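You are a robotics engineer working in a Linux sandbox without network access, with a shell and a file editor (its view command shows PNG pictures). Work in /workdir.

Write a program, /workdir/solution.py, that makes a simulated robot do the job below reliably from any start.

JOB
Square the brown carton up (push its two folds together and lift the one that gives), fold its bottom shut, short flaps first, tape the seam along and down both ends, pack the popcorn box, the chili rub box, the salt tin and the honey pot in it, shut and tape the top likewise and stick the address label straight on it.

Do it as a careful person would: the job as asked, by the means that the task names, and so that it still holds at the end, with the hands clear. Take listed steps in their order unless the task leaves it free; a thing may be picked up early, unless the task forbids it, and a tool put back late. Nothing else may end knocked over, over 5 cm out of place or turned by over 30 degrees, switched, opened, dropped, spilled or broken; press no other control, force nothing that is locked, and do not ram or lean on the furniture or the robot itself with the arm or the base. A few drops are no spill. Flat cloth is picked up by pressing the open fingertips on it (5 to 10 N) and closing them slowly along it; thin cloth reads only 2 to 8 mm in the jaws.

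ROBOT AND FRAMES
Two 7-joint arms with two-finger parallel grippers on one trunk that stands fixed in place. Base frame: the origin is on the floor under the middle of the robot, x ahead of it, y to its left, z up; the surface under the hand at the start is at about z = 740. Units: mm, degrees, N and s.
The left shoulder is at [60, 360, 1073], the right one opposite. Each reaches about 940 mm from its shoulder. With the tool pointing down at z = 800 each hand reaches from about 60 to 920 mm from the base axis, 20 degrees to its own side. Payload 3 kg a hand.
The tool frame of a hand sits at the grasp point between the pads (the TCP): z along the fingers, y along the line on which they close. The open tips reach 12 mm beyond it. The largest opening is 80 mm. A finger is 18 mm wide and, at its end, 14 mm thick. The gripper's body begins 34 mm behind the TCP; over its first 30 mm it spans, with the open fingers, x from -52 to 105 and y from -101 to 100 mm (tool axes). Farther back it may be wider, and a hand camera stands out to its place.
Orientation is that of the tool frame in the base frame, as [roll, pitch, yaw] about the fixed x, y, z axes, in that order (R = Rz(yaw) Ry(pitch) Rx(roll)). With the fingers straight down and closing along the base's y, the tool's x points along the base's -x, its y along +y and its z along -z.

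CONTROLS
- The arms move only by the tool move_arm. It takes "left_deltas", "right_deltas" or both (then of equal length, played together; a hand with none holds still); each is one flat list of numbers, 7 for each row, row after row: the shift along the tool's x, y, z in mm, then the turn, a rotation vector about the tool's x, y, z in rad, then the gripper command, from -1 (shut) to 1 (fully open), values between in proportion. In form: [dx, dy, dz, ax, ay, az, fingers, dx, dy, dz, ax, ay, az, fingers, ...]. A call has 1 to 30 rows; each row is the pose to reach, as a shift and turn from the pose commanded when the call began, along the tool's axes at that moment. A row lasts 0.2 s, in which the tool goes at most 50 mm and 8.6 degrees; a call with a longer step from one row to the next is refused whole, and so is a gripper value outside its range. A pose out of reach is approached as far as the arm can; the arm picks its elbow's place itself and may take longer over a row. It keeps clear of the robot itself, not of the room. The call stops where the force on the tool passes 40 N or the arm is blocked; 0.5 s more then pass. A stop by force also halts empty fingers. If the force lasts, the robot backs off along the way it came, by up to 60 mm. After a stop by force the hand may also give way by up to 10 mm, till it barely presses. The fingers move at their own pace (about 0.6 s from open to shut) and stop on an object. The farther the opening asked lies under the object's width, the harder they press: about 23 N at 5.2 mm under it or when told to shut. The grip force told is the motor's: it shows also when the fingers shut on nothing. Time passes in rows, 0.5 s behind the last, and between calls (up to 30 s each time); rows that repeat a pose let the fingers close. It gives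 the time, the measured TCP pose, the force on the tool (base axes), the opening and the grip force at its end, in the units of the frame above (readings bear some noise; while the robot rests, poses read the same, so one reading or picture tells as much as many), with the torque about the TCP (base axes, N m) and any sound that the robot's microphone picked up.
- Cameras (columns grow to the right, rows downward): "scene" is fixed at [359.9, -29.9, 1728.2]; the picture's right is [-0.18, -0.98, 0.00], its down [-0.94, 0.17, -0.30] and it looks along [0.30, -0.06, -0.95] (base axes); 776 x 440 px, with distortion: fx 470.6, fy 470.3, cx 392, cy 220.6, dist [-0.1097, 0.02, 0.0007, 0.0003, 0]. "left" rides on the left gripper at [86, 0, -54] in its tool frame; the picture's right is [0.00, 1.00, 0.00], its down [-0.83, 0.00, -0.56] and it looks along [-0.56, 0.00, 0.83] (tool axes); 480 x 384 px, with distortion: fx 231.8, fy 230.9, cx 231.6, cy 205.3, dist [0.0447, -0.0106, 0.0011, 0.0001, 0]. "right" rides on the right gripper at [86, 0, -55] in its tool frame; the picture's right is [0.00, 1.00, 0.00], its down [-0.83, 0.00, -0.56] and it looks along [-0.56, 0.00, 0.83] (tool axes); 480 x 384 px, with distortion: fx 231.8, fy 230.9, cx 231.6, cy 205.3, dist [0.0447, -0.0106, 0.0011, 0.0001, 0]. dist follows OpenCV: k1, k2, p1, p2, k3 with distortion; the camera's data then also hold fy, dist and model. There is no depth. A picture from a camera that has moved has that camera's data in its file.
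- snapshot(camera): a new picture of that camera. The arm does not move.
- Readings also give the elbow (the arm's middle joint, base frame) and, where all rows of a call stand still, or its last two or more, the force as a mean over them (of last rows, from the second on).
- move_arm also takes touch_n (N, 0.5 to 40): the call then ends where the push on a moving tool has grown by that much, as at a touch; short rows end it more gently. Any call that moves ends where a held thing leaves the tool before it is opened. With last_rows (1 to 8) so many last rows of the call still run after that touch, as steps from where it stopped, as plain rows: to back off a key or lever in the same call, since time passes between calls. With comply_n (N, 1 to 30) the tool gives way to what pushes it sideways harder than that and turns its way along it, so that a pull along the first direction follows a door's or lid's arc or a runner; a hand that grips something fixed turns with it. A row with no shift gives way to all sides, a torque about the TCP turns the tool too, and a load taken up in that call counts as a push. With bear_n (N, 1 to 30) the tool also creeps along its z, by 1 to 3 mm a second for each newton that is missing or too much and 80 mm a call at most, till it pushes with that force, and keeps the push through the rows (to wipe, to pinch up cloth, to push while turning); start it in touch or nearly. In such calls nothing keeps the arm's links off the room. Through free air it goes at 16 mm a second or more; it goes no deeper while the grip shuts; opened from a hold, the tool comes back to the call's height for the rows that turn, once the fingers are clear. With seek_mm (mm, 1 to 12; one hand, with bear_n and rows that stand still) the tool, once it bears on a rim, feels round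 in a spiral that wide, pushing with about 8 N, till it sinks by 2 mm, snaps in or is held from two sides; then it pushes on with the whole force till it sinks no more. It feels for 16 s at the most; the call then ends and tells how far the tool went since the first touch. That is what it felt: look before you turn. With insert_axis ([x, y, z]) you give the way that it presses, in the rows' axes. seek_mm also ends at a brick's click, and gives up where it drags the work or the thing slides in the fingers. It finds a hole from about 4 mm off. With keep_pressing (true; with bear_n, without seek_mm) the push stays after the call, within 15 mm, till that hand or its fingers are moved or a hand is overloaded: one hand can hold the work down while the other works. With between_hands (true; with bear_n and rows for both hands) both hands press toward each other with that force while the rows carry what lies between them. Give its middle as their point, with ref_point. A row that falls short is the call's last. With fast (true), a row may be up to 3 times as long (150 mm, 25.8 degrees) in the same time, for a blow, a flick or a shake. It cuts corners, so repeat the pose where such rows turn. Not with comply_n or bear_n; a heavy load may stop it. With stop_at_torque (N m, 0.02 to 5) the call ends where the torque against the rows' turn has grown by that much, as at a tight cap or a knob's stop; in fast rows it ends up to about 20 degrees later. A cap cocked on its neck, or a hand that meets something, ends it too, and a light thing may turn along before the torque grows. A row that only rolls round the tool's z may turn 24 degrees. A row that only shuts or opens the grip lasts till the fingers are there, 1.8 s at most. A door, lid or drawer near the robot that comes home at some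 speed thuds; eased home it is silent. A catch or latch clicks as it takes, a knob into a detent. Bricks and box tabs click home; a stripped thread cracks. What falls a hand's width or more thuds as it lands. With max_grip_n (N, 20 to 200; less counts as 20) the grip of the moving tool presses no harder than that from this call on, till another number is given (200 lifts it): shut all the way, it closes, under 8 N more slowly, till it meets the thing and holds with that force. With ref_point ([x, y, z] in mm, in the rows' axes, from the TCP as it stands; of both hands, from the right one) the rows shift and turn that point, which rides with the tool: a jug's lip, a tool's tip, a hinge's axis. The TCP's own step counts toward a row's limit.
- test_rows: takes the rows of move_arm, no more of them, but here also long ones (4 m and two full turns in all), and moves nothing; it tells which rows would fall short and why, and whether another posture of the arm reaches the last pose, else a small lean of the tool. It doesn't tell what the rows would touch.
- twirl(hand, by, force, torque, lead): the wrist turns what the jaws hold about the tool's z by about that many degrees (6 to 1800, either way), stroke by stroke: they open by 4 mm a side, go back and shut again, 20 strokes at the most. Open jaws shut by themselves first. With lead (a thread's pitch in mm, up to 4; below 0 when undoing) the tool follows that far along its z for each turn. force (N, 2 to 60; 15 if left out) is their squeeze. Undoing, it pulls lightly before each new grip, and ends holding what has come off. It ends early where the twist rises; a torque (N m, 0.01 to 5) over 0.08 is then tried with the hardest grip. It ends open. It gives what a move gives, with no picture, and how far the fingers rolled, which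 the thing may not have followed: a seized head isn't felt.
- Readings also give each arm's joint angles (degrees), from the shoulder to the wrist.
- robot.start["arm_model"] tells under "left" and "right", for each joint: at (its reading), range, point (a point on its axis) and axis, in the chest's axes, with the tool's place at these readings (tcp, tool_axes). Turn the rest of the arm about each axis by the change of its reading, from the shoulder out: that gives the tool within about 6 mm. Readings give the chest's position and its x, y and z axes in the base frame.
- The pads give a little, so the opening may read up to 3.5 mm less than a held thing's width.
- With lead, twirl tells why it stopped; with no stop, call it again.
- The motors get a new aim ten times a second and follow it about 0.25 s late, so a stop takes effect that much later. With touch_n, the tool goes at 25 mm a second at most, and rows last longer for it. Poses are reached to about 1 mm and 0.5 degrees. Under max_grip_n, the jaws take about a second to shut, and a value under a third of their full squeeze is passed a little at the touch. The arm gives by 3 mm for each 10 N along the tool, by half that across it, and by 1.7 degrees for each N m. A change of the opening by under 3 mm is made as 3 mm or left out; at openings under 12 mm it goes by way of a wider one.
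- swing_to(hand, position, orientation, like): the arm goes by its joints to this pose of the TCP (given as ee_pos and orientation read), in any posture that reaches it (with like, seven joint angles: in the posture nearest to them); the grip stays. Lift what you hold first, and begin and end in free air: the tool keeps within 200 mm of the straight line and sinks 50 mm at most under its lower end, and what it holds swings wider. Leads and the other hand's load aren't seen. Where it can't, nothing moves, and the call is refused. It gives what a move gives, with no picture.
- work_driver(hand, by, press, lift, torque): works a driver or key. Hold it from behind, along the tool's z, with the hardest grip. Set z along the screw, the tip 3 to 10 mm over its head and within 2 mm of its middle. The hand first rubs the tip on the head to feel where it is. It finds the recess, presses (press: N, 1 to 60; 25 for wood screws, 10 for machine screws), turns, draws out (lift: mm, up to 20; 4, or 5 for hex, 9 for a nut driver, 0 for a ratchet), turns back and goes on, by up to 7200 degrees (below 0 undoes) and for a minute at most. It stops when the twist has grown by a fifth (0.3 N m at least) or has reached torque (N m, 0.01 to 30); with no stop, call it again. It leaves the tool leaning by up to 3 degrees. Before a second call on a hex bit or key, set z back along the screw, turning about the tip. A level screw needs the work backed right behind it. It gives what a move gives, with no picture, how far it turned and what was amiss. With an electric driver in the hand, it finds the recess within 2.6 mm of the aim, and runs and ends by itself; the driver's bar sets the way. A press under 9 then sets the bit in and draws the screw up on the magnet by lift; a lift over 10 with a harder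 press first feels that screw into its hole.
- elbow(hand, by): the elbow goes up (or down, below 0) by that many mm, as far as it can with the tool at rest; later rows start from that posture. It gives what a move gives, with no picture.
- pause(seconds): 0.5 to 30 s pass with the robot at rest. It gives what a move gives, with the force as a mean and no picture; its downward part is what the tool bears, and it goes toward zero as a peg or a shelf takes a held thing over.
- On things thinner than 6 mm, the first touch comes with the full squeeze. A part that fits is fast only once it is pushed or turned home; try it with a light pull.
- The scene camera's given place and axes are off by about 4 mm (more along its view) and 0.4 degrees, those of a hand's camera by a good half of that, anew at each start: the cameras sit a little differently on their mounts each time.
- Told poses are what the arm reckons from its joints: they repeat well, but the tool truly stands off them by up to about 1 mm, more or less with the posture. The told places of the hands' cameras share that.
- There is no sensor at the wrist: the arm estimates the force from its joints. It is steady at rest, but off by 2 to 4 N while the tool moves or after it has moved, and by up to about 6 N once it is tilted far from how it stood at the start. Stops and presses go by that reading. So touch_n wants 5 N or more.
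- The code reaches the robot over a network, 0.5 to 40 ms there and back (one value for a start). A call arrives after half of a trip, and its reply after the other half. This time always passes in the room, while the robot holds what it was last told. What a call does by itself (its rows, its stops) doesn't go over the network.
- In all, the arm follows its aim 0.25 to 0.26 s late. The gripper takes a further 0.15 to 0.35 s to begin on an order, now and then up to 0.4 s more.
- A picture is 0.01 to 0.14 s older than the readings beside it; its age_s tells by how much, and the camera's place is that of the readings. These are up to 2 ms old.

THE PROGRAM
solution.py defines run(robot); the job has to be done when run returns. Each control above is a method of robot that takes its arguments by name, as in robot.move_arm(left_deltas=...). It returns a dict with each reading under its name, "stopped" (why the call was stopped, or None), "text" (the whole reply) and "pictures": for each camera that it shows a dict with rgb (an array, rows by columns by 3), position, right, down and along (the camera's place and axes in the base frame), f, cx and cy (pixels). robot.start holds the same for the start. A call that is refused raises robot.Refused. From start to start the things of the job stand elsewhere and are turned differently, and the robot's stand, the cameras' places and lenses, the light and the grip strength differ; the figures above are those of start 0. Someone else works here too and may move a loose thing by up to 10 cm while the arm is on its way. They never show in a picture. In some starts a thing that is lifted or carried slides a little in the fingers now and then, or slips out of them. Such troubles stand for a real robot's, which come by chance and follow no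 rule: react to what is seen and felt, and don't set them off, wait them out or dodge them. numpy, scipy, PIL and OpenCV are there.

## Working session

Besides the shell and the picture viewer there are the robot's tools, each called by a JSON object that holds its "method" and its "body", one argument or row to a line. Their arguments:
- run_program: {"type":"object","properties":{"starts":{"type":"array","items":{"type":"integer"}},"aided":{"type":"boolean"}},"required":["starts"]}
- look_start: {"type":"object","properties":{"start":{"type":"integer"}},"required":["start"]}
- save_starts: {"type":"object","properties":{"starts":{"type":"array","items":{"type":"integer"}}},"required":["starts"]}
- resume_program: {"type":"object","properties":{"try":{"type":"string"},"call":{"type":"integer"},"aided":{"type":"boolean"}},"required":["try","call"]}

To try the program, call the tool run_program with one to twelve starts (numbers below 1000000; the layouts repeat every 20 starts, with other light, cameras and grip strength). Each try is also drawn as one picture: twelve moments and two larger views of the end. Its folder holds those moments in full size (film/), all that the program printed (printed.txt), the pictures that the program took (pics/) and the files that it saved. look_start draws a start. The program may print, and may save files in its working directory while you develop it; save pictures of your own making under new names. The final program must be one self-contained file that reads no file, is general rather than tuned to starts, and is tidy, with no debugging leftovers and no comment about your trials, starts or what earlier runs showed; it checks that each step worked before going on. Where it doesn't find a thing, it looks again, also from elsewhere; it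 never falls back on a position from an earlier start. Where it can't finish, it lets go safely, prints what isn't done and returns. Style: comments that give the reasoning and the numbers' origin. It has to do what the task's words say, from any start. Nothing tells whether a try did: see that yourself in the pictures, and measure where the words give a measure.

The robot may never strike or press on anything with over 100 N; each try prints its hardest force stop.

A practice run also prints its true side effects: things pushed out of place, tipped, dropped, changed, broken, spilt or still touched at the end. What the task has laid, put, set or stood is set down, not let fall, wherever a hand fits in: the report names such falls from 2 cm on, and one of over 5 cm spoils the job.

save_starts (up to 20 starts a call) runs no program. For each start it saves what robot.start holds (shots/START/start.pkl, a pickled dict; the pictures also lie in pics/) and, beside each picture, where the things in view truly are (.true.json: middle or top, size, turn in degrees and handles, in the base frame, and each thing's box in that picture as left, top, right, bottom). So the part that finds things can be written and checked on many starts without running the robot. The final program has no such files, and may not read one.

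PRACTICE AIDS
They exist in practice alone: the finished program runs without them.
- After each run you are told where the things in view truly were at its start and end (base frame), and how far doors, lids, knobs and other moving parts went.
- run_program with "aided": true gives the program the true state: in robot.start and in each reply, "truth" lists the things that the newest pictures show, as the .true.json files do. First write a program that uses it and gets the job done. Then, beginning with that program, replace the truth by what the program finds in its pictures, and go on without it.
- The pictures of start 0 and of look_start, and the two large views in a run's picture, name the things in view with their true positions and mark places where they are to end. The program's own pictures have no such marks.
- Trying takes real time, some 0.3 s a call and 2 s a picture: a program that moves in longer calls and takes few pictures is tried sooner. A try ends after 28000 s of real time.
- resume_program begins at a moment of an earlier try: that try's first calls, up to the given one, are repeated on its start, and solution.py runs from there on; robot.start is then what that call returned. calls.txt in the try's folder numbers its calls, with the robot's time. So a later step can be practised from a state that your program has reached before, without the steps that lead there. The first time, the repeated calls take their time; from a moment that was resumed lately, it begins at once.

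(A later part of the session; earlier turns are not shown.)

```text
truly, at the start (base frame, mm): brown carton middle [650.0, -186.0, 742.0], turned -121.0 degrees; popcorn box middle [709.0, 43.0, 771.0], turned -104.0 degrees; brown carton inside top [610.0, -162.0, 818.0], turned -121.0 degrees; chili rub box middle [733.0, 146.0, 768.0], turned -104.0 degrees; salt tin middle [803.0, 23.0, 772.0], turned -104.0 degrees; honey pot middle [826.0, 120.0, 775.0], turned -104.0 degrees; address label middle [534.0, 68.0, 815.0], turned -107.0 degrees; label feeder middle [559.0, 60.0, 777.0], turned -107.0 degrees; brown carton back bottom flap middle [495.0, -267.0, 751.0], turned to 0.0 degrees (shut 90.0, open 0.0); brown carton right bottom flap middle [480.0, -299.0, 744.0], turned to -0.0 degrees (shut 90.0, open 0.0); brown carton back wall middle [573.0, -314.0, 751.0], turned to 178.0 degrees (shut 90.0, open 0.0); brown carton right wall middle [555.0, -345.0, 744.0], turned to 2.0 degrees (shut 90.0, open 0.0); brown carton back top flap middle [651.0, -361.0, 751.0], turned to 0.0 degrees (shut 90.0, open 0.0); brown carton right top flap middle [630.0, -389.0, 744.0], turned to -0.0 degrees (shut 90.0, open 0.0); brown carton front bottom flap middle [572.0, -139.0, 742.0], turned to 0.0 degrees (shut 90.0, open 0.0); brown carton left bottom flap middle [593.0, -111.0, 748.0], turned to 0.0 degrees (shut 90.0, open 0.0)
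truly, at the end (base frame, mm): brown carton middle [538.0, -196.0, 795.0], turned 55.0 degrees; popcorn box middle [638.0, -264.0, 764.0], turned -124.0 degrees; brown carton inside top [601.0, -241.0, 748.0], turned 55.0 degrees; chili rub box middle [597.0, -235.0, 762.0], turned -125.0 degrees; salt tin middle [637.0, -262.0, 803.0], turned -115.0 degrees; honey pot middle [653.0, 63.0, 772.0], turned -111.0 degrees; address label middle [534.0, 68.0, 815.0], turned -107.0 degrees; brown carton left top flap middle [537.0, -330.0, 882.0], turned to 0.0 degrees (shut 90.0, open 0.0); red tape gun middle [630.0, -694.0, 769.0], turned 0.0 degrees; brown carton right top flap middle [666.0, -148.0, 882.0], turned to -0.0 degrees (shut 90.0, open 0.0); label feeder middle [559.0, 60.0, 777.0], turned -107.0 degrees; brown carton front top flap middle [508.0, -175.0, 860.0], turned to -72.2 degrees (shut 90.0, open 0.0); brown carton back top flap middle [695.0, -303.0, 860.0], turned to -71.8 degrees (shut 90.0, open 0.0); brown carton left wall middle [537.0, -330.0, 795.0], turned to 88.6 degrees (shut 90.0, open 0.0); brown carton back wall middle [665.0, -282.0, 795.0], turned to 91.4 degrees (shut 90.0, open 0.0); brown carton right wall middle [666.0, -148.0, 795.0], turned to 88.6 degrees (shut 90.0, open 0.0)
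truly, parts that move: brown carton back bottom flap turns from 90 (shut) to 0 (open) degrees: 0 at the start, -0.3 to 90.4 on the way, 90 at the end; brown carton right bottom flap turns from 90 (shut) to 0 (open) degrees: -0 at the start, -0.7 to 148.2 on the way, 89.9 at the end; brown carton back wall turns from 90 (shut) to 0 (open) degrees: 178 at the start, 45 to 178 on the way, 91.4 at the end; brown carton right wall turns from 90 (shut) to 0 (open) degrees: 2 at the start, 2 to 135 on the way, 88.6 at the end; brown carton back top flap turns from 90 (shut) to 0 (open) degrees: 0 at the start, -120.8 to 1.6 on the way, -71.8 at the end; brown carton right top flap turns from 90 (shut) to 0 (open) degrees: -0 at the start, -0 to -0 on the way, -0 at the end; brown carton front bottom flap turns from 90 (shut) to 0 (open) degrees: 0 at the start, 0 to 90.4 on the way, 90.2 at the end; brown carton left bottom flap turns from 90 (shut) to 0 (open) degrees: 0 at the start, 0 to 152.1 on the way, 89.9 at the end
Trouble as I pack the honey pot: stopped in row 4 (left hand): the held thing left the tool; the commanded pose is now the measured one
Trouble as I pack the honey pot: the honey pot is no longer under the hand
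Trouble as I pack the honey pot: the honey pot is no longer under the hand
Trouble as I pack the honey pot: the honey pot is no longer under the hand
Trouble as I pack the honey pot: the honey pot is no longer under the hand
Trouble as I pack the honey pot: the fingers have met something at the honey pot
Trouble as I pack the honey pot: the fingers have met something at the honey pot
Not done: pack the honey pot; look at the packed carton; fold the top's short flaps; fold the top's long flaps; tape the top; put the tape gun back; stick the label on

start 231: the program ran to its end; ended at 776 s after 395 calls; force stops 0; side effects: none; picture: runs/092_start231/film.png
truly, at the start (base frame, mm): brown carton middle [634.0, -166.0, 742.0], turned -80.0 degrees; popcorn box middle [698.0, 50.0, 771.0], turned -99.0 degrees; brown carton inside top [587.0, -174.0, 818.0], turned -80.0 degrees; chili rub box middle [715.0, 155.0, 768.0], turned -99.0 degrees; salt tin middle [793.0, 38.0, 772.0], turned -99.0 degrees; honey pot middle [809.0, 136.0, 775.0], turned -99.0 degrees; address label middle [511.0, 47.0, 815.0], turned -93.0 degrees; label feeder middle [537.0, 45.0, 777.0], turned -93.0 degrees; gift board middle [754.0, 95.0, 746.0], turned -99.0 degrees; brown carton back bottom flap middle [569.0, -329.0, 751.0], turned to 0.0 degrees (shut 90.0, open 0.0); brown carton right bottom flap middle [578.0, -363.0, 744.0], turned to -0.0 degrees (shut 90.0, open 0.0); brown carton back wall middle [659.0, -313.0, 751.0], turned to 178.0 degrees (shut 90.0, open 0.0); brown carton front bottom flap middle [544.0, -181.0, 742.0], turned to 0.0 degrees (shut 90.0, open 0.0); brown carton back top flap middle [749.0, -298.0, 751.0], turned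 to 0.0 degrees (shut 90.0, open 0.0); brown carton left bottom flap middle [541.0, -146.0, 748.0], turned to 0.0 degrees (shut 90.0, open 0.0); brown carton left wall middle [628.0, -131.0, 748.0], turned to 2.0 degrees (shut 90.0, open 0.0)
truly, at the end (base frame, mm): brown carton middle [585.0, -139.0, 795.0], turned 11.0 degrees; address label middle [594.0, -180.0, 850.0], turned -79.0 degrees; brown carton front top flap middle [592.0, -177.0, 848.0], turned to 90.4 degrees (shut 90.0, open 0.0); brown carton back top flap middle [613.0, -251.0, 848.0], turned to 90.1 degrees (shut 90.0, open 0.0); brown carton right top flap middle [675.0, -201.0, 844.0], turned to 90.4 degrees (shut 90.0, open 0.0); brown carton left top flap middle [530.0, -226.0, 842.0], turned to 93.1 degrees (shut 90.0, open 0.0); brown carton back wall middle [621.0, -289.0, 795.0], turned to 92.6 degrees (shut 90.0, open 0.0); brown carton left wall middle [493.0, -235.0, 795.0], turned to 87.4 degrees (shut 90.0, open 0.0); brown carton right wall middle [713.0, -193.0, 795.0], turned to 87.4 degrees (shut 90.0, open 0.0); label feeder middle [537.0, 45.0, 777.0], turned -93.0 degrees
truly, parts that move: brown carton back bottom flap turns from 90 (shut) to 0 (open) degrees: 0 at the start, -0.2 to 90.3 on the way, 90 at the end; brown carton right bottom flap turns from 90 (shut) to 0 (open) degrees: -0 at the start, -0.7 to 153.8 on the way, 89.7 at the end; brown carton back wall turns from 90 (shut) to 0 (open) degrees: 178 at the start, 45 to 178 on the way, 92.6 at the end; brown carton front bottom flap turns from 90 (shut) to 0 (open) degrees: 0 at the start, 0 to 90.3 on the way, 90 at the end; brown carton back top flap turns from 90 (shut) to 0 (open) degrees: 0 at the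 start, -121.8 to 90.4 on the way, 90.1 at the end; brown carton left bottom flap turns from 90 (shut) to 0 (open) degrees: 0 at the start, 0 to 146.5 on the way, 89.7 at the end; brown carton left wall turns from 90 (shut) to 0 (open) degrees: 2 at the start, 2 to 135 on the way, 87.4 at the end; brown carton left top flap turns from 90 (shut) to 0 (open) degrees: 0 at the start, 0 to 153.8 on the way, 93.1 at the end
The carton is packed, taped and labelled.

start 232: the program ran to its end; ended at 770 s after 391 calls; force stops 0; side effects: none; picture: runs/092_start232/film.png
truly, at the start (base frame, mm): brown carton middle [590.0, -186.0, 742.0], turned -61.0 degrees; popcorn box middle [712.0, 44.0, 771.0], turned -99.0 degrees; brown carton inside top [548.0, -209.0, 818.0], turned -61.0 degrees; chili rub box middle [728.0, 149.0, 768.0], turned -99.0 degrees; salt tin middle [807.0, 32.0, 772.0], turned -99.0 degrees; honey pot middle [823.0, 131.0, 775.0], turned -99.0 degrees; address label middle [531.0, 34.0, 815.0], turned -97.0 degrees; label feeder middle [557.0, 31.0, 777.0], turned -97.0 degrees; brown carton left bottom flap middle [496.0, -197.0, 748.0], turned to 0.0 degrees (shut 90.0, open 0.0); brown carton front bottom flap middle [510.0, -230.0, 742.0], turned to 0.0 degrees (shut 90.0, open 0.0); brown carton left wall middle [573.0, -155.0, 748.0], turned to 2.0 degrees (shut 90.0, open 0.0); brown carton back bottom flap middle [582.0, -361.0, 751.0], turned to 0.0 degrees (shut 90.0, open 0.0); brown carton back wall middle [662.0, -317.0, 751.0], turned to 178.0 degrees (shut 90.0, open 0.0); gift board middle [768.0, 89.0, 746.0], turned -99.0 degrees; brown carton left top flap middle [649.0, -113.0, 748.0],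 turned to 0.0 degrees (shut 90.0, open 0.0); brown carton front top flap middle [670.0, -142.0, 742.0], turned to 0.0 degrees (shut 90.0, open 0.0)
truly, at the end (base frame, mm): brown carton middle [585.0, -142.0, 795.0], turned 11.0 degrees; address label middle [594.0, -182.0, 850.0], turned -80.0 degrees; brown carton back top flap middle [608.0, -255.0, 848.0], turned to 90.2 degrees (shut 90.0, open 0.0); brown carton front top flap middle [592.0, -179.0, 848.0], turned to 90.4 degrees (shut 90.0, open 0.0); brown carton left top flap middle [528.0, -231.0, 842.0], turned to 92.7 degrees (shut 90.0, open 0.0); brown carton right top flap middle [673.0, -204.0, 843.0], turned to 91.5 degrees (shut 90.0, open 0.0); brown carton back wall middle [616.0, -292.0, 795.0], turned to 90.8 degrees (shut 90.0, open 0.0); brown carton left wall middle [490.0, -238.0, 795.0], turned to 89.2 degrees (shut 90.0, open 0.0); brown carton right wall middle [710.0, -196.0, 795.0], turned to 89.2 degrees (shut 90.0, open 0.0); label feeder middle [557.0, 31.0, 777.0], turned -97.0 degrees
truly, parts that move: brown carton left bottom flap turns from 90 (shut) to 0 (open) degrees: 0 at the start, 0 to 147 on the way, 89.7 at the end; brown carton front bottom flap turns from 90 (shut) to 0 (open) degrees: 0 at the start, 0 to 90.4 on the way, 90 at the end; brown carton left wall turns from 90 (shut) to 0 (open) degrees: 2 at the start, 2 to 135 on the way, 89.2 at the end; brown carton back bottom flap turns from 90 (shut) to 0 (open) degrees: 0 at the start, -0.1 to 90.4 on the way, 90 at the end; brown carton back wall turns from 90 (shut) to 0 (open) degrees: 178 at the start, 45 to 178 on the way, 90.8 at the end; brown carton left top flap turns from 90 (shut) to 0 (open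) degrees: 0 at the start, 0 to 153.1 on the way, 92.7 at the end; brown carton front top flap turns from 90 (shut) to 0 (open) degrees: 0 at the start, -120.7 to 90.5 on the way, 90.4 at the end; brown carton back top flap turns from 90 (shut) to 0 (open) degrees: 0 at the start, -121.3 to 90.5 on the way, 90.2 at the end
The carton is packed, taped and labelled.

start 233: the program ran to its end; ended at 767 s after 391 calls; force stops 0; side effects: none; picture: runs/092_start233/film.png
truly, at the start (base frame, mm): brown carton middle [678.0, -187.0, 742.0], turned -100.0 degrees; popcorn box middle [698.0, 26.0, 771.0], turned -93.0 degrees; brown carton inside top [632.0, -179.0, 818.0], turned -100.0 degrees; chili rub box middle [703.0, 132.0, 768.0], turned -93.0 degrees; salt tin middle [794.0, 24.0, 772.0], turned -93.0 degrees; honey pot middle [799.0, 124.0, 775.0], turned -93.0 degrees; address label middle [525.0, 61.0, 815.0], turned -112.0 degrees; label feeder middle [549.0, 51.0, 777.0], turned -112.0 degrees; brown carton back bottom flap middle [562.0, -319.0, 751.0], turned to 0.0 degrees (shut 90.0, open 0.0); brown carton right bottom flap middle [559.0, -354.0, 744.0], turned to -0.0 degrees (shut 90.0, open 0.0); gift board middle [749.0, 76.0, 746.0], turned -93.0 degrees; brown carton back wall middle [651.0, -335.0, 751.0], turned to 178.0 degrees (shut 90.0, open 0.0); brown carton front bottom flap middle [588.0, -171.0, 742.0], turned to 0.0 degrees (shut 90.0, open 0.0); brown carton right wall middle [645.0, -370.0, 744.0], turned to 2.0 degrees (shut 90.0, open 0.0); brown carton left bottom flap middle [598.0, -137.0, 748.0], turned to 0.0 degrees (shut 90.0, open 0.0); brown carton left wall middle [684.0, -153.0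, 748.0], turned to 2.0 degrees (shut 90.0, open 0.0)
truly, at the end (base frame, mm): brown carton middle [586.0, -141.0, 795.0], turned 11.0 degrees; address label middle [599.0, -182.0, 850.0], turned -80.0 degrees; brown carton front top flap middle [593.0, -178.0, 848.0], turned to 90.4 degrees (shut 90.0, open 0.0); brown carton back top flap middle [612.0, -253.0, 848.0], turned to 90.1 degrees (shut 90.0, open 0.0); brown carton right top flap middle [675.0, -203.0, 844.0], turned to 90.9 degrees (shut 90.0, open 0.0); brown carton left top flap middle [530.0, -228.0, 842.0], turned to 92.9 degrees (shut 90.0, open 0.0); brown carton back wall middle [619.0, -291.0, 795.0], turned to 91.8 degrees (shut 90.0, open 0.0); brown carton right wall middle [712.0, -195.0, 795.0], turned to 88.2 degrees (shut 90.0, open 0.0); brown carton left wall middle [493.0, -237.0, 795.0], turned to 88.2 degrees (shut 90.0, open 0.0); label feeder middle [549.0, 51.0, 777.0], turned -112.0 degrees; red tape gun middle [667.0, -580.0, 769.0], turned 10.0 degrees
truly, parts that move: brown carton back bottom flap turns from 90 (shut) to 0 (open) degrees: 0 at the start, -0.1 to 90.4 on the way, 90 at the end; brown carton right bottom flap turns from 90 (shut) to 0 (open) degrees: -0 at the start, -0.7 to 144 on the way, 89.7 at the end; brown carton back wall turns from 90 (shut) to 0 (open) degrees: 178 at the start, 45 to 178 on the way, 91.8 at the end; brown carton front bottom flap turns from 90 (shut) to 0 (open) degrees: 0 at the start, 0 to 90.5 on the way, 90 at the end; brown carton right wall turns from 90 (shut) to 0 (open) degrees: 2 at the start, 2 to 135 on the way, 88.2 at the end; brown carton left bottom flap turns from 90 (shut) to 0 (open) degrees: 0 at the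 start, 0 to 157.5 on the way, 89.7 at the end; brown carton left wall turns from 90 (shut) to 0 (open) degrees: 2 at the start, 2 to 135 on the way, 88.2 at the end; brown carton right top flap turns from 90 (shut) to 0 (open) degrees: -0 at the start, -0 to 149 on the way, 90.9 at the end
The carton is packed, taped and labelled.

start 234: the program ran to its end; ended at 763 s after 391 calls; force stops 0; side effects: none; picture: runs/092_start234/film.png
truly, at the start (base frame, mm): brown carton middle [629.0, -185.0, 742.0], turned -90.0 degrees; popcorn box middle [700.0, 32.0, 771.0], turned -90.0 degrees; brown carton inside top [581.0, -185.0, 818.0], turned -90.0 degrees; chili rub box middle [700.0, 138.0, 768.0], turned -90.0 degrees; salt tin middle [796.0, 35.0, 772.0], turned -90.0 degrees; honey pot middle [796.0, 135.0, 775.0], turned -90.0 degrees; address label middle [537.0, 60.0, 815.0], turned -90.0 degrees; label feeder middle [563.0, 60.0, 777.0], turned -90.0 degrees; gift board middle [748.0, 85.0, 746.0], turned -90.0 degrees; brown carton back bottom flap middle [537.0, -335.0, 751.0], turned to 0.0 degrees (shut 90.0, open 0.0); brown carton right bottom flap middle [541.0, -370.0, 744.0], turned to -0.0 degrees (shut 90.0, open 0.0); brown carton back wall middle [629.0, -335.0, 751.0], turned to 178.0 degrees (shut 90.0, open 0.0); brown carton right wall middle [629.0, -370.0, 744.0], turned to 2.0 degrees (shut 90.0, open 0.0); brown carton front bottom flap middle [537.0, -185.0, 742.0], turned to 0.0 degrees (shut 90.0, open 0.0); brown carton left bottom flap middle [541.0, -150.0, 748.0], turned to 0.0 degrees (shut 90.0, open 0.0); brown carton back top flap middle [720.0, -335.0, 751.0], turned to 0.0 degrees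 (shut 90.0, open 0.0)
truly, at the end (base frame, mm): brown carton middle [587.0, -140.0, 795.0], turned 11.0 degrees; address label middle [594.0, -180.0, 850.0], turned -79.0 degrees; brown carton front top flap middle [594.0, -177.0, 848.0], turned to 90.4 degrees (shut 90.0, open 0.0); brown carton back top flap middle [611.0, -253.0, 848.0], turned to 90.1 degrees (shut 90.0, open 0.0); brown carton right top flap middle [675.0, -202.0, 844.0], turned to 90.9 degrees (shut 90.0, open 0.0); brown carton left top flap middle [530.0, -229.0, 843.0], turned to 91.8 degrees (shut 90.0, open 0.0); brown carton back wall middle [619.0, -290.0, 795.0], turned to 90.9 degrees (shut 90.0, open 0.0); brown carton right wall middle [713.0, -194.0, 795.0], turned to 89.1 degrees (shut 90.0, open 0.0); brown carton left wall middle [493.0, -237.0, 795.0], turned to 89.1 degrees (shut 90.0, open 0.0); label feeder middle [563.0, 60.0, 777.0], turned -90.0 degrees; red tape gun middle [662.0, -561.0, 769.0], turned -1.0 degrees
truly, parts that move: brown carton back bottom flap turns from 90 (shut) to 0 (open) degrees: 0 at the start, 0 to 90.3 on the way, 90 at the end; brown carton right bottom flap turns from 90 (shut) to 0 (open) degrees: -0 at the start, -0.1 to 153.1 on the way, 89.7 at the end; brown carton back wall turns from 90 (shut) to 0 (open) degrees: 178 at the start, 45 to 178 on the way, 90.9 at the end; brown carton right wall turns from 90 (shut) to 0 (open) degrees: 2 at the start, 2 to 135 on the way, 89.1 at the end; brown carton front bottom flap turns from 90 (shut) to 0 (open) degrees: 0 at the start, 0 to 90.4 on the way, 90 at the end; brown carton left bottom flap turns from 90 (shut) to 0 (open) degrees: 0 at the start, 0 to 145.4 on the way, 89.7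 at the end; brown carton back top flap turns from 90 (shut) to 0 (open) degrees: 0 at the start, -122.2 to 90.4 on the way, 90.1 at the end; brown carton right top flap turns from 90 (shut) to 0 (open) degrees: -0 at the start, -0 to 147.8 on the way, 90.9 at the end
The carton is packed, taped and labelled.

start 235: the program ran to its end; ended at 838 s after 442 calls; force stops 0; side effects: none; picture: runs/092_start235/film.png
truly, at the start (base frame, mm): brown carton middle [616.0, -185.0, 742.0], turned -81.0 degrees; popcorn box middle [706.0, 39.0, 771.0], turned -100.0 degrees; brown carton inside top [569.0, -193.0, 818.0], turned -81.0 degrees; chili rub box middle [724.0, 143.0, 768.0], turned -100.0 degrees; salt tin middle [801.0, 25.0, 772.0], turned -100.0 degrees; honey pot middle [818.0, 124.0, 775.0], turned -100.0 degrees; address label middle [546.0, 82.0, 815.0], turned -85.0 degrees; brown carton left bottom flap middle [524.0, -165.0, 748.0], turned to 0.0 degrees (shut 90.0, open 0.0); brown carton front bottom flap middle [526.0, -200.0, 742.0], turned to 0.0 degrees (shut 90.0, open 0.0); brown carton left wall middle [610.0, -150.0, 748.0], turned to 2.0 degrees (shut 90.0, open 0.0); brown carton back bottom flap middle [550.0, -348.0, 751.0], turned to 0.0 degrees (shut 90.0, open 0.0); label feeder middle [572.0, 84.0, 777.0], turned -85.0 degrees; brown carton back wall middle [640.0, -333.0, 751.0], turned to 178.0 degrees (shut 90.0, open 0.0); brown carton right bottom flap middle [560.0, -382.0, 744.0], turned to -0.0 degrees (shut 90.0, open 0.0); brown carton left top flap middle [696.0, -136.0, 748.0], turned to 0.0 degrees (shut 90.0, open 0.0); brown carton right wall middle [646.0, -368.0, 744.0], turned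 to 2.0 degrees (shut 90.0, open 0.0)
truly, at the end (base frame, mm): brown carton middle [589.0, -141.0, 795.0], turned 10.0 degrees; address label middle [596.0, -180.0, 850.0], turned -80.0 degrees; brown carton back top flap middle [612.0, -254.0, 848.0], turned to 90.1 degrees (shut 90.0, open 0.0); brown carton front top flap middle [596.0, -179.0, 848.0], turned to 90.4 degrees (shut 90.0, open 0.0); brown carton left top flap middle [531.0, -229.0, 842.0], turned to 92.9 degrees (shut 90.0, open 0.0); brown carton right top flap middle [676.0, -204.0, 843.0], turned to 91.3 degrees (shut 90.0, open 0.0); brown carton back wall middle [619.0, -292.0, 795.0], turned to 91.0 degrees (shut 90.0, open 0.0); brown carton left wall middle [494.0, -237.0, 795.0], turned to 89.0 degrees (shut 90.0, open 0.0); brown carton right wall middle [714.0, -196.0, 795.0], turned to 89.0 degrees (shut 90.0, open 0.0); label feeder middle [572.0, 84.0, 777.0], turned -85.0 degrees; red tape gun middle [664.0, -565.0, 769.0], turned 6.0 degrees
truly, parts that move: brown carton left bottom flap turns from 90 (shut) to 0 (open) degrees: 0 at the start, 0 to 147.2 on the way, 89.7 at the end; brown carton front bottom flap turns from 90 (shut) to 0 (open) degrees: 0 at the start, 0 to 90.5 on the way, 90 at the end; brown carton left wall turns from 90 (shut) to 0 (open) degrees: 2 at the start, 2 to 135 on the way, 89 at the end; brown carton back bottom flap turns from 90 (shut) to 0 (open) degrees: 0 at the start, 0 to 90.4 on the way, 90 at the end; brown carton back wall turns from 90 (shut) to 0 (open) degrees: 178 at the start, 45 to 178 on the way, 91 at the end; brown carton right bottom flap turns from 90 (shut) to 0 (open) degrees: -0 at the start, -0.7 to 154.5 on the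 way, 89.7 at the end; brown carton left top flap turns from 90 (shut) to 0 (open) degrees: 0 at the start, 0 to 153.3 on the way, 92.9 at the end; brown carton right wall turns from 90 (shut) to 0 (open) degrees: 2 at the start, 2 to 135 on the way, 89 at the end
Trouble as I pack the salt tin: the salt tin is not between the fingers
Trouble as I pack the salt tin: the salt tin is not between the fingers
The carton is packed, taped and labelled.
```

```bash
cd /workdir && ls runs | tail -15 && cat ver.py | head -80 && wc -l solution.py
```

```text
091_start136
091_start138
091_start139
092_start224
092_start225
092_start226
092_start227
092_start228
092_start229
092_start230
092_start231
092_start232
092_start233
092_start234
092_start235
import sys,glob,os
from PIL import Image, ImageDraw
# ver.py RUN out starts... : per start: bottom top-view, 2 bottom legs, packed (L,R), 2 top legs, final
run,out,starts=sys.argv[1],sys.argv[2],sys.argv[3:]
rows=[]
for s in starts:
    d=f'runs/{run}_start{s}/pics'; P=sorted((int(f.split('/')[-1].split('_')[0]),f.split('_')[-1][0],f) for f in glob.glob(d+'/*.png') if 'scene' not in f)
    pairs=[(a[0],a[2],b[2]) for a,b in zip(P,P[1:]) if a[1]=='l' and b[1]=='r' and b[0]==a[0]+1]
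    legs=[(p,q) for p,q in zip(pairs,pairs[1:]) if q[0]-p[0] in(3,4)]
    inpair={p[1] for p in pairs}; lefts=[a[0] for a in P if a[1]=='l' and a[2] not in inpair and legs[0][0][0]<a[0]<legs[-1][0][0]]
    packed=[p for p in pairs if p[0]>max(lefts)][0]
    rows.append((s,[legs[0][0][1],*legs[0][1][1:],packed[1],*legs[-1][1][1:],pairs[-1][1]]))
w,h=270,216
W=Image.new('RGB',(w*7,h*len(rows)))
for r,(s,fs) in enumerate(rows):
    for c,f in enumerate(fs):
        i=Image.open(f).convert('RGB')
        i=(i.crop((130,40,380,240)) if c in(3,6) else i.crop((60,0,435,300)) if c==0 else i).resize((w,h),Image.LANCZOS)
        ImageDraw.Draw(i).text((3,3),f'{s} '+f.split('/')[-1],fill=(0,0,255)); W.paste(i,(c*w,r*h))
W.save(out)
1604 solution.py
```

```bash
cd /workdir && cat runs/092_start225/printed.txt; echo ------; cat runs/092_start230/printed.txt; echo; cat legs.py | head -60
```

```text
Trouble as I pack the salt tin: the salt tin is not between the fingers
Trouble as I fold the top's long flaps: the long flaps stand up again
Trouble as I fold the top's long flaps: the long flaps stand up again
Trouble as I fold the top's long flaps: the long flaps stand up again
Trouble as I fold the top's long flaps: the long flaps stand up again
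Trouble as I fold the top's long flaps: the long flaps stand up again
Trouble as I fold the top's long flaps: the long flaps stand up again
The carton is packed, taped and labelled.
------
Trouble as I pack the honey pot: stopped in row 4 (left hand): the held thing left the tool; the commanded pose is now the measured one
Trouble as I pack the honey pot: the honey pot is no longer under the hand
Trouble as I pack the honey pot: the honey pot is no longer under the hand
Trouble as I pack the honey pot: the honey pot is no longer under the hand
Trouble as I pack the honey pot: the honey pot is no longer under the hand
Trouble as I pack the honey pot: the fingers have met something at the honey pot
Trouble as I pack the honey pot: the fingers have met something at the honey pot
Not done: pack the honey pot; look at the packed carton; fold the top's short flaps; fold the top's long flaps; tape the top; put the tape gun back; stick the label on

import sys,glob,json,numpy as np,cv2
from PIL import Image, ImageDraw
import solution as S
# rectified end walls (1 px = 1 mm): bottom near, bottom far, top near, top far
run,out,starts=sys.argv[1],sys.argv[2],sys.argv[3:]
def pic(f):
    j=json.load(open(f[:-4]+'.json')); j['rgb']=np.array(Image.open(f).convert('RGB')); return j
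rows=[]
for s in starts:
    d=f'runs/{run}_start{s}/pics'; P=sorted((int(f.split('/')[-1].split('_')[0]),f.split('_')[-1][0],f) for f in glob.glob(d+'/*.png') if 'scene' not in f)
    pairs=[(a[0],a[2],b[2]) for a,b in zip(P,P[1:]) if a[1]=='l' and b[1]=='r' and b[0]==a[0]+1]
    legs=[(p,q) for p,q in zip(pairs,pairs[1:]) if q[0]-p[0] in(3,4)]
    row=[]
    for (p,q),up in ((legs[0],True),(legs[-1],False)):
        box=S.Sight(None,None).box([S.View(pic(f)) for f in p[1:]],S.Box(S.TAPE_AT,10.,0.,(90,90),(90,90),up)) or S.Box(np.array([600.,-215]),10.5,0.,(90,90),(90,90),up); seam=S.Seam(box)
        for f,end in zip(q[1:],(seam.run,-seam.run)):
            j=pic(f); a,z=np.meshgrid(np.arange(-80,81.),np.arange(12,-108,-1.))
            pts=seam.top+110*end+a[...,None]*seam.left+z[...,None]*S.Z
            R=np.array([j[k] for k in('right','down','along')]); K=np.array([[j['f'],0,j['cx']],[0,j['fy'],j['cy']],[0,0,1]])
            px=cv2.projectPoints((pts.reshape(-1,3)-j['position'])@R.T,np.zeros(3),np.zeros(3),K,np.array(j['dist']))[0].reshape(*a.shape,2).astype(np.float32)
            im=cv2.remap(j['rgb'],px[...,0],px[...,1],cv2.INTER_CUBIC).astype(float); im=np.clip(im*170/np.median(im[30:90,20:140,0]),0,255).astype(np.uint8)
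            for k in(25,50,75): im[12+k,:8]=(0,0,255)
            row.append(im)
    im=Image.fromarray(np.hstack(row)); ImageDraw.Draw(im).text((12,104),s,fill=(0,0,255)); rows.append(np.array(im))
while len(rows)%2: rows.append(0*rows[0])
h=len(rows)//2
Image.fromarray(np.hstack([np.vstack(rows[:h]),np.vstack(rows[h:])])).save(out)
```

```bash
cd /workdir && export OMP_NUM_THREADS=1 && python ver.py 092 v1.png 224 225 226 227 228 229 && python ver.py 092 v2.png 231 232 233 234 235 && python legs.py 092 v3.png 224 225 226 227 228 229 231 232 233 234 235
```

```text
Traceback (most recent call last):
  File "/workdir/ver.py", line 11, in <module>
    packed=[p for p in pairs if p[0]>max(lefts)][0]
                                     ~~~^^^^^^^
ValueError: max() iterable argument is empty
```

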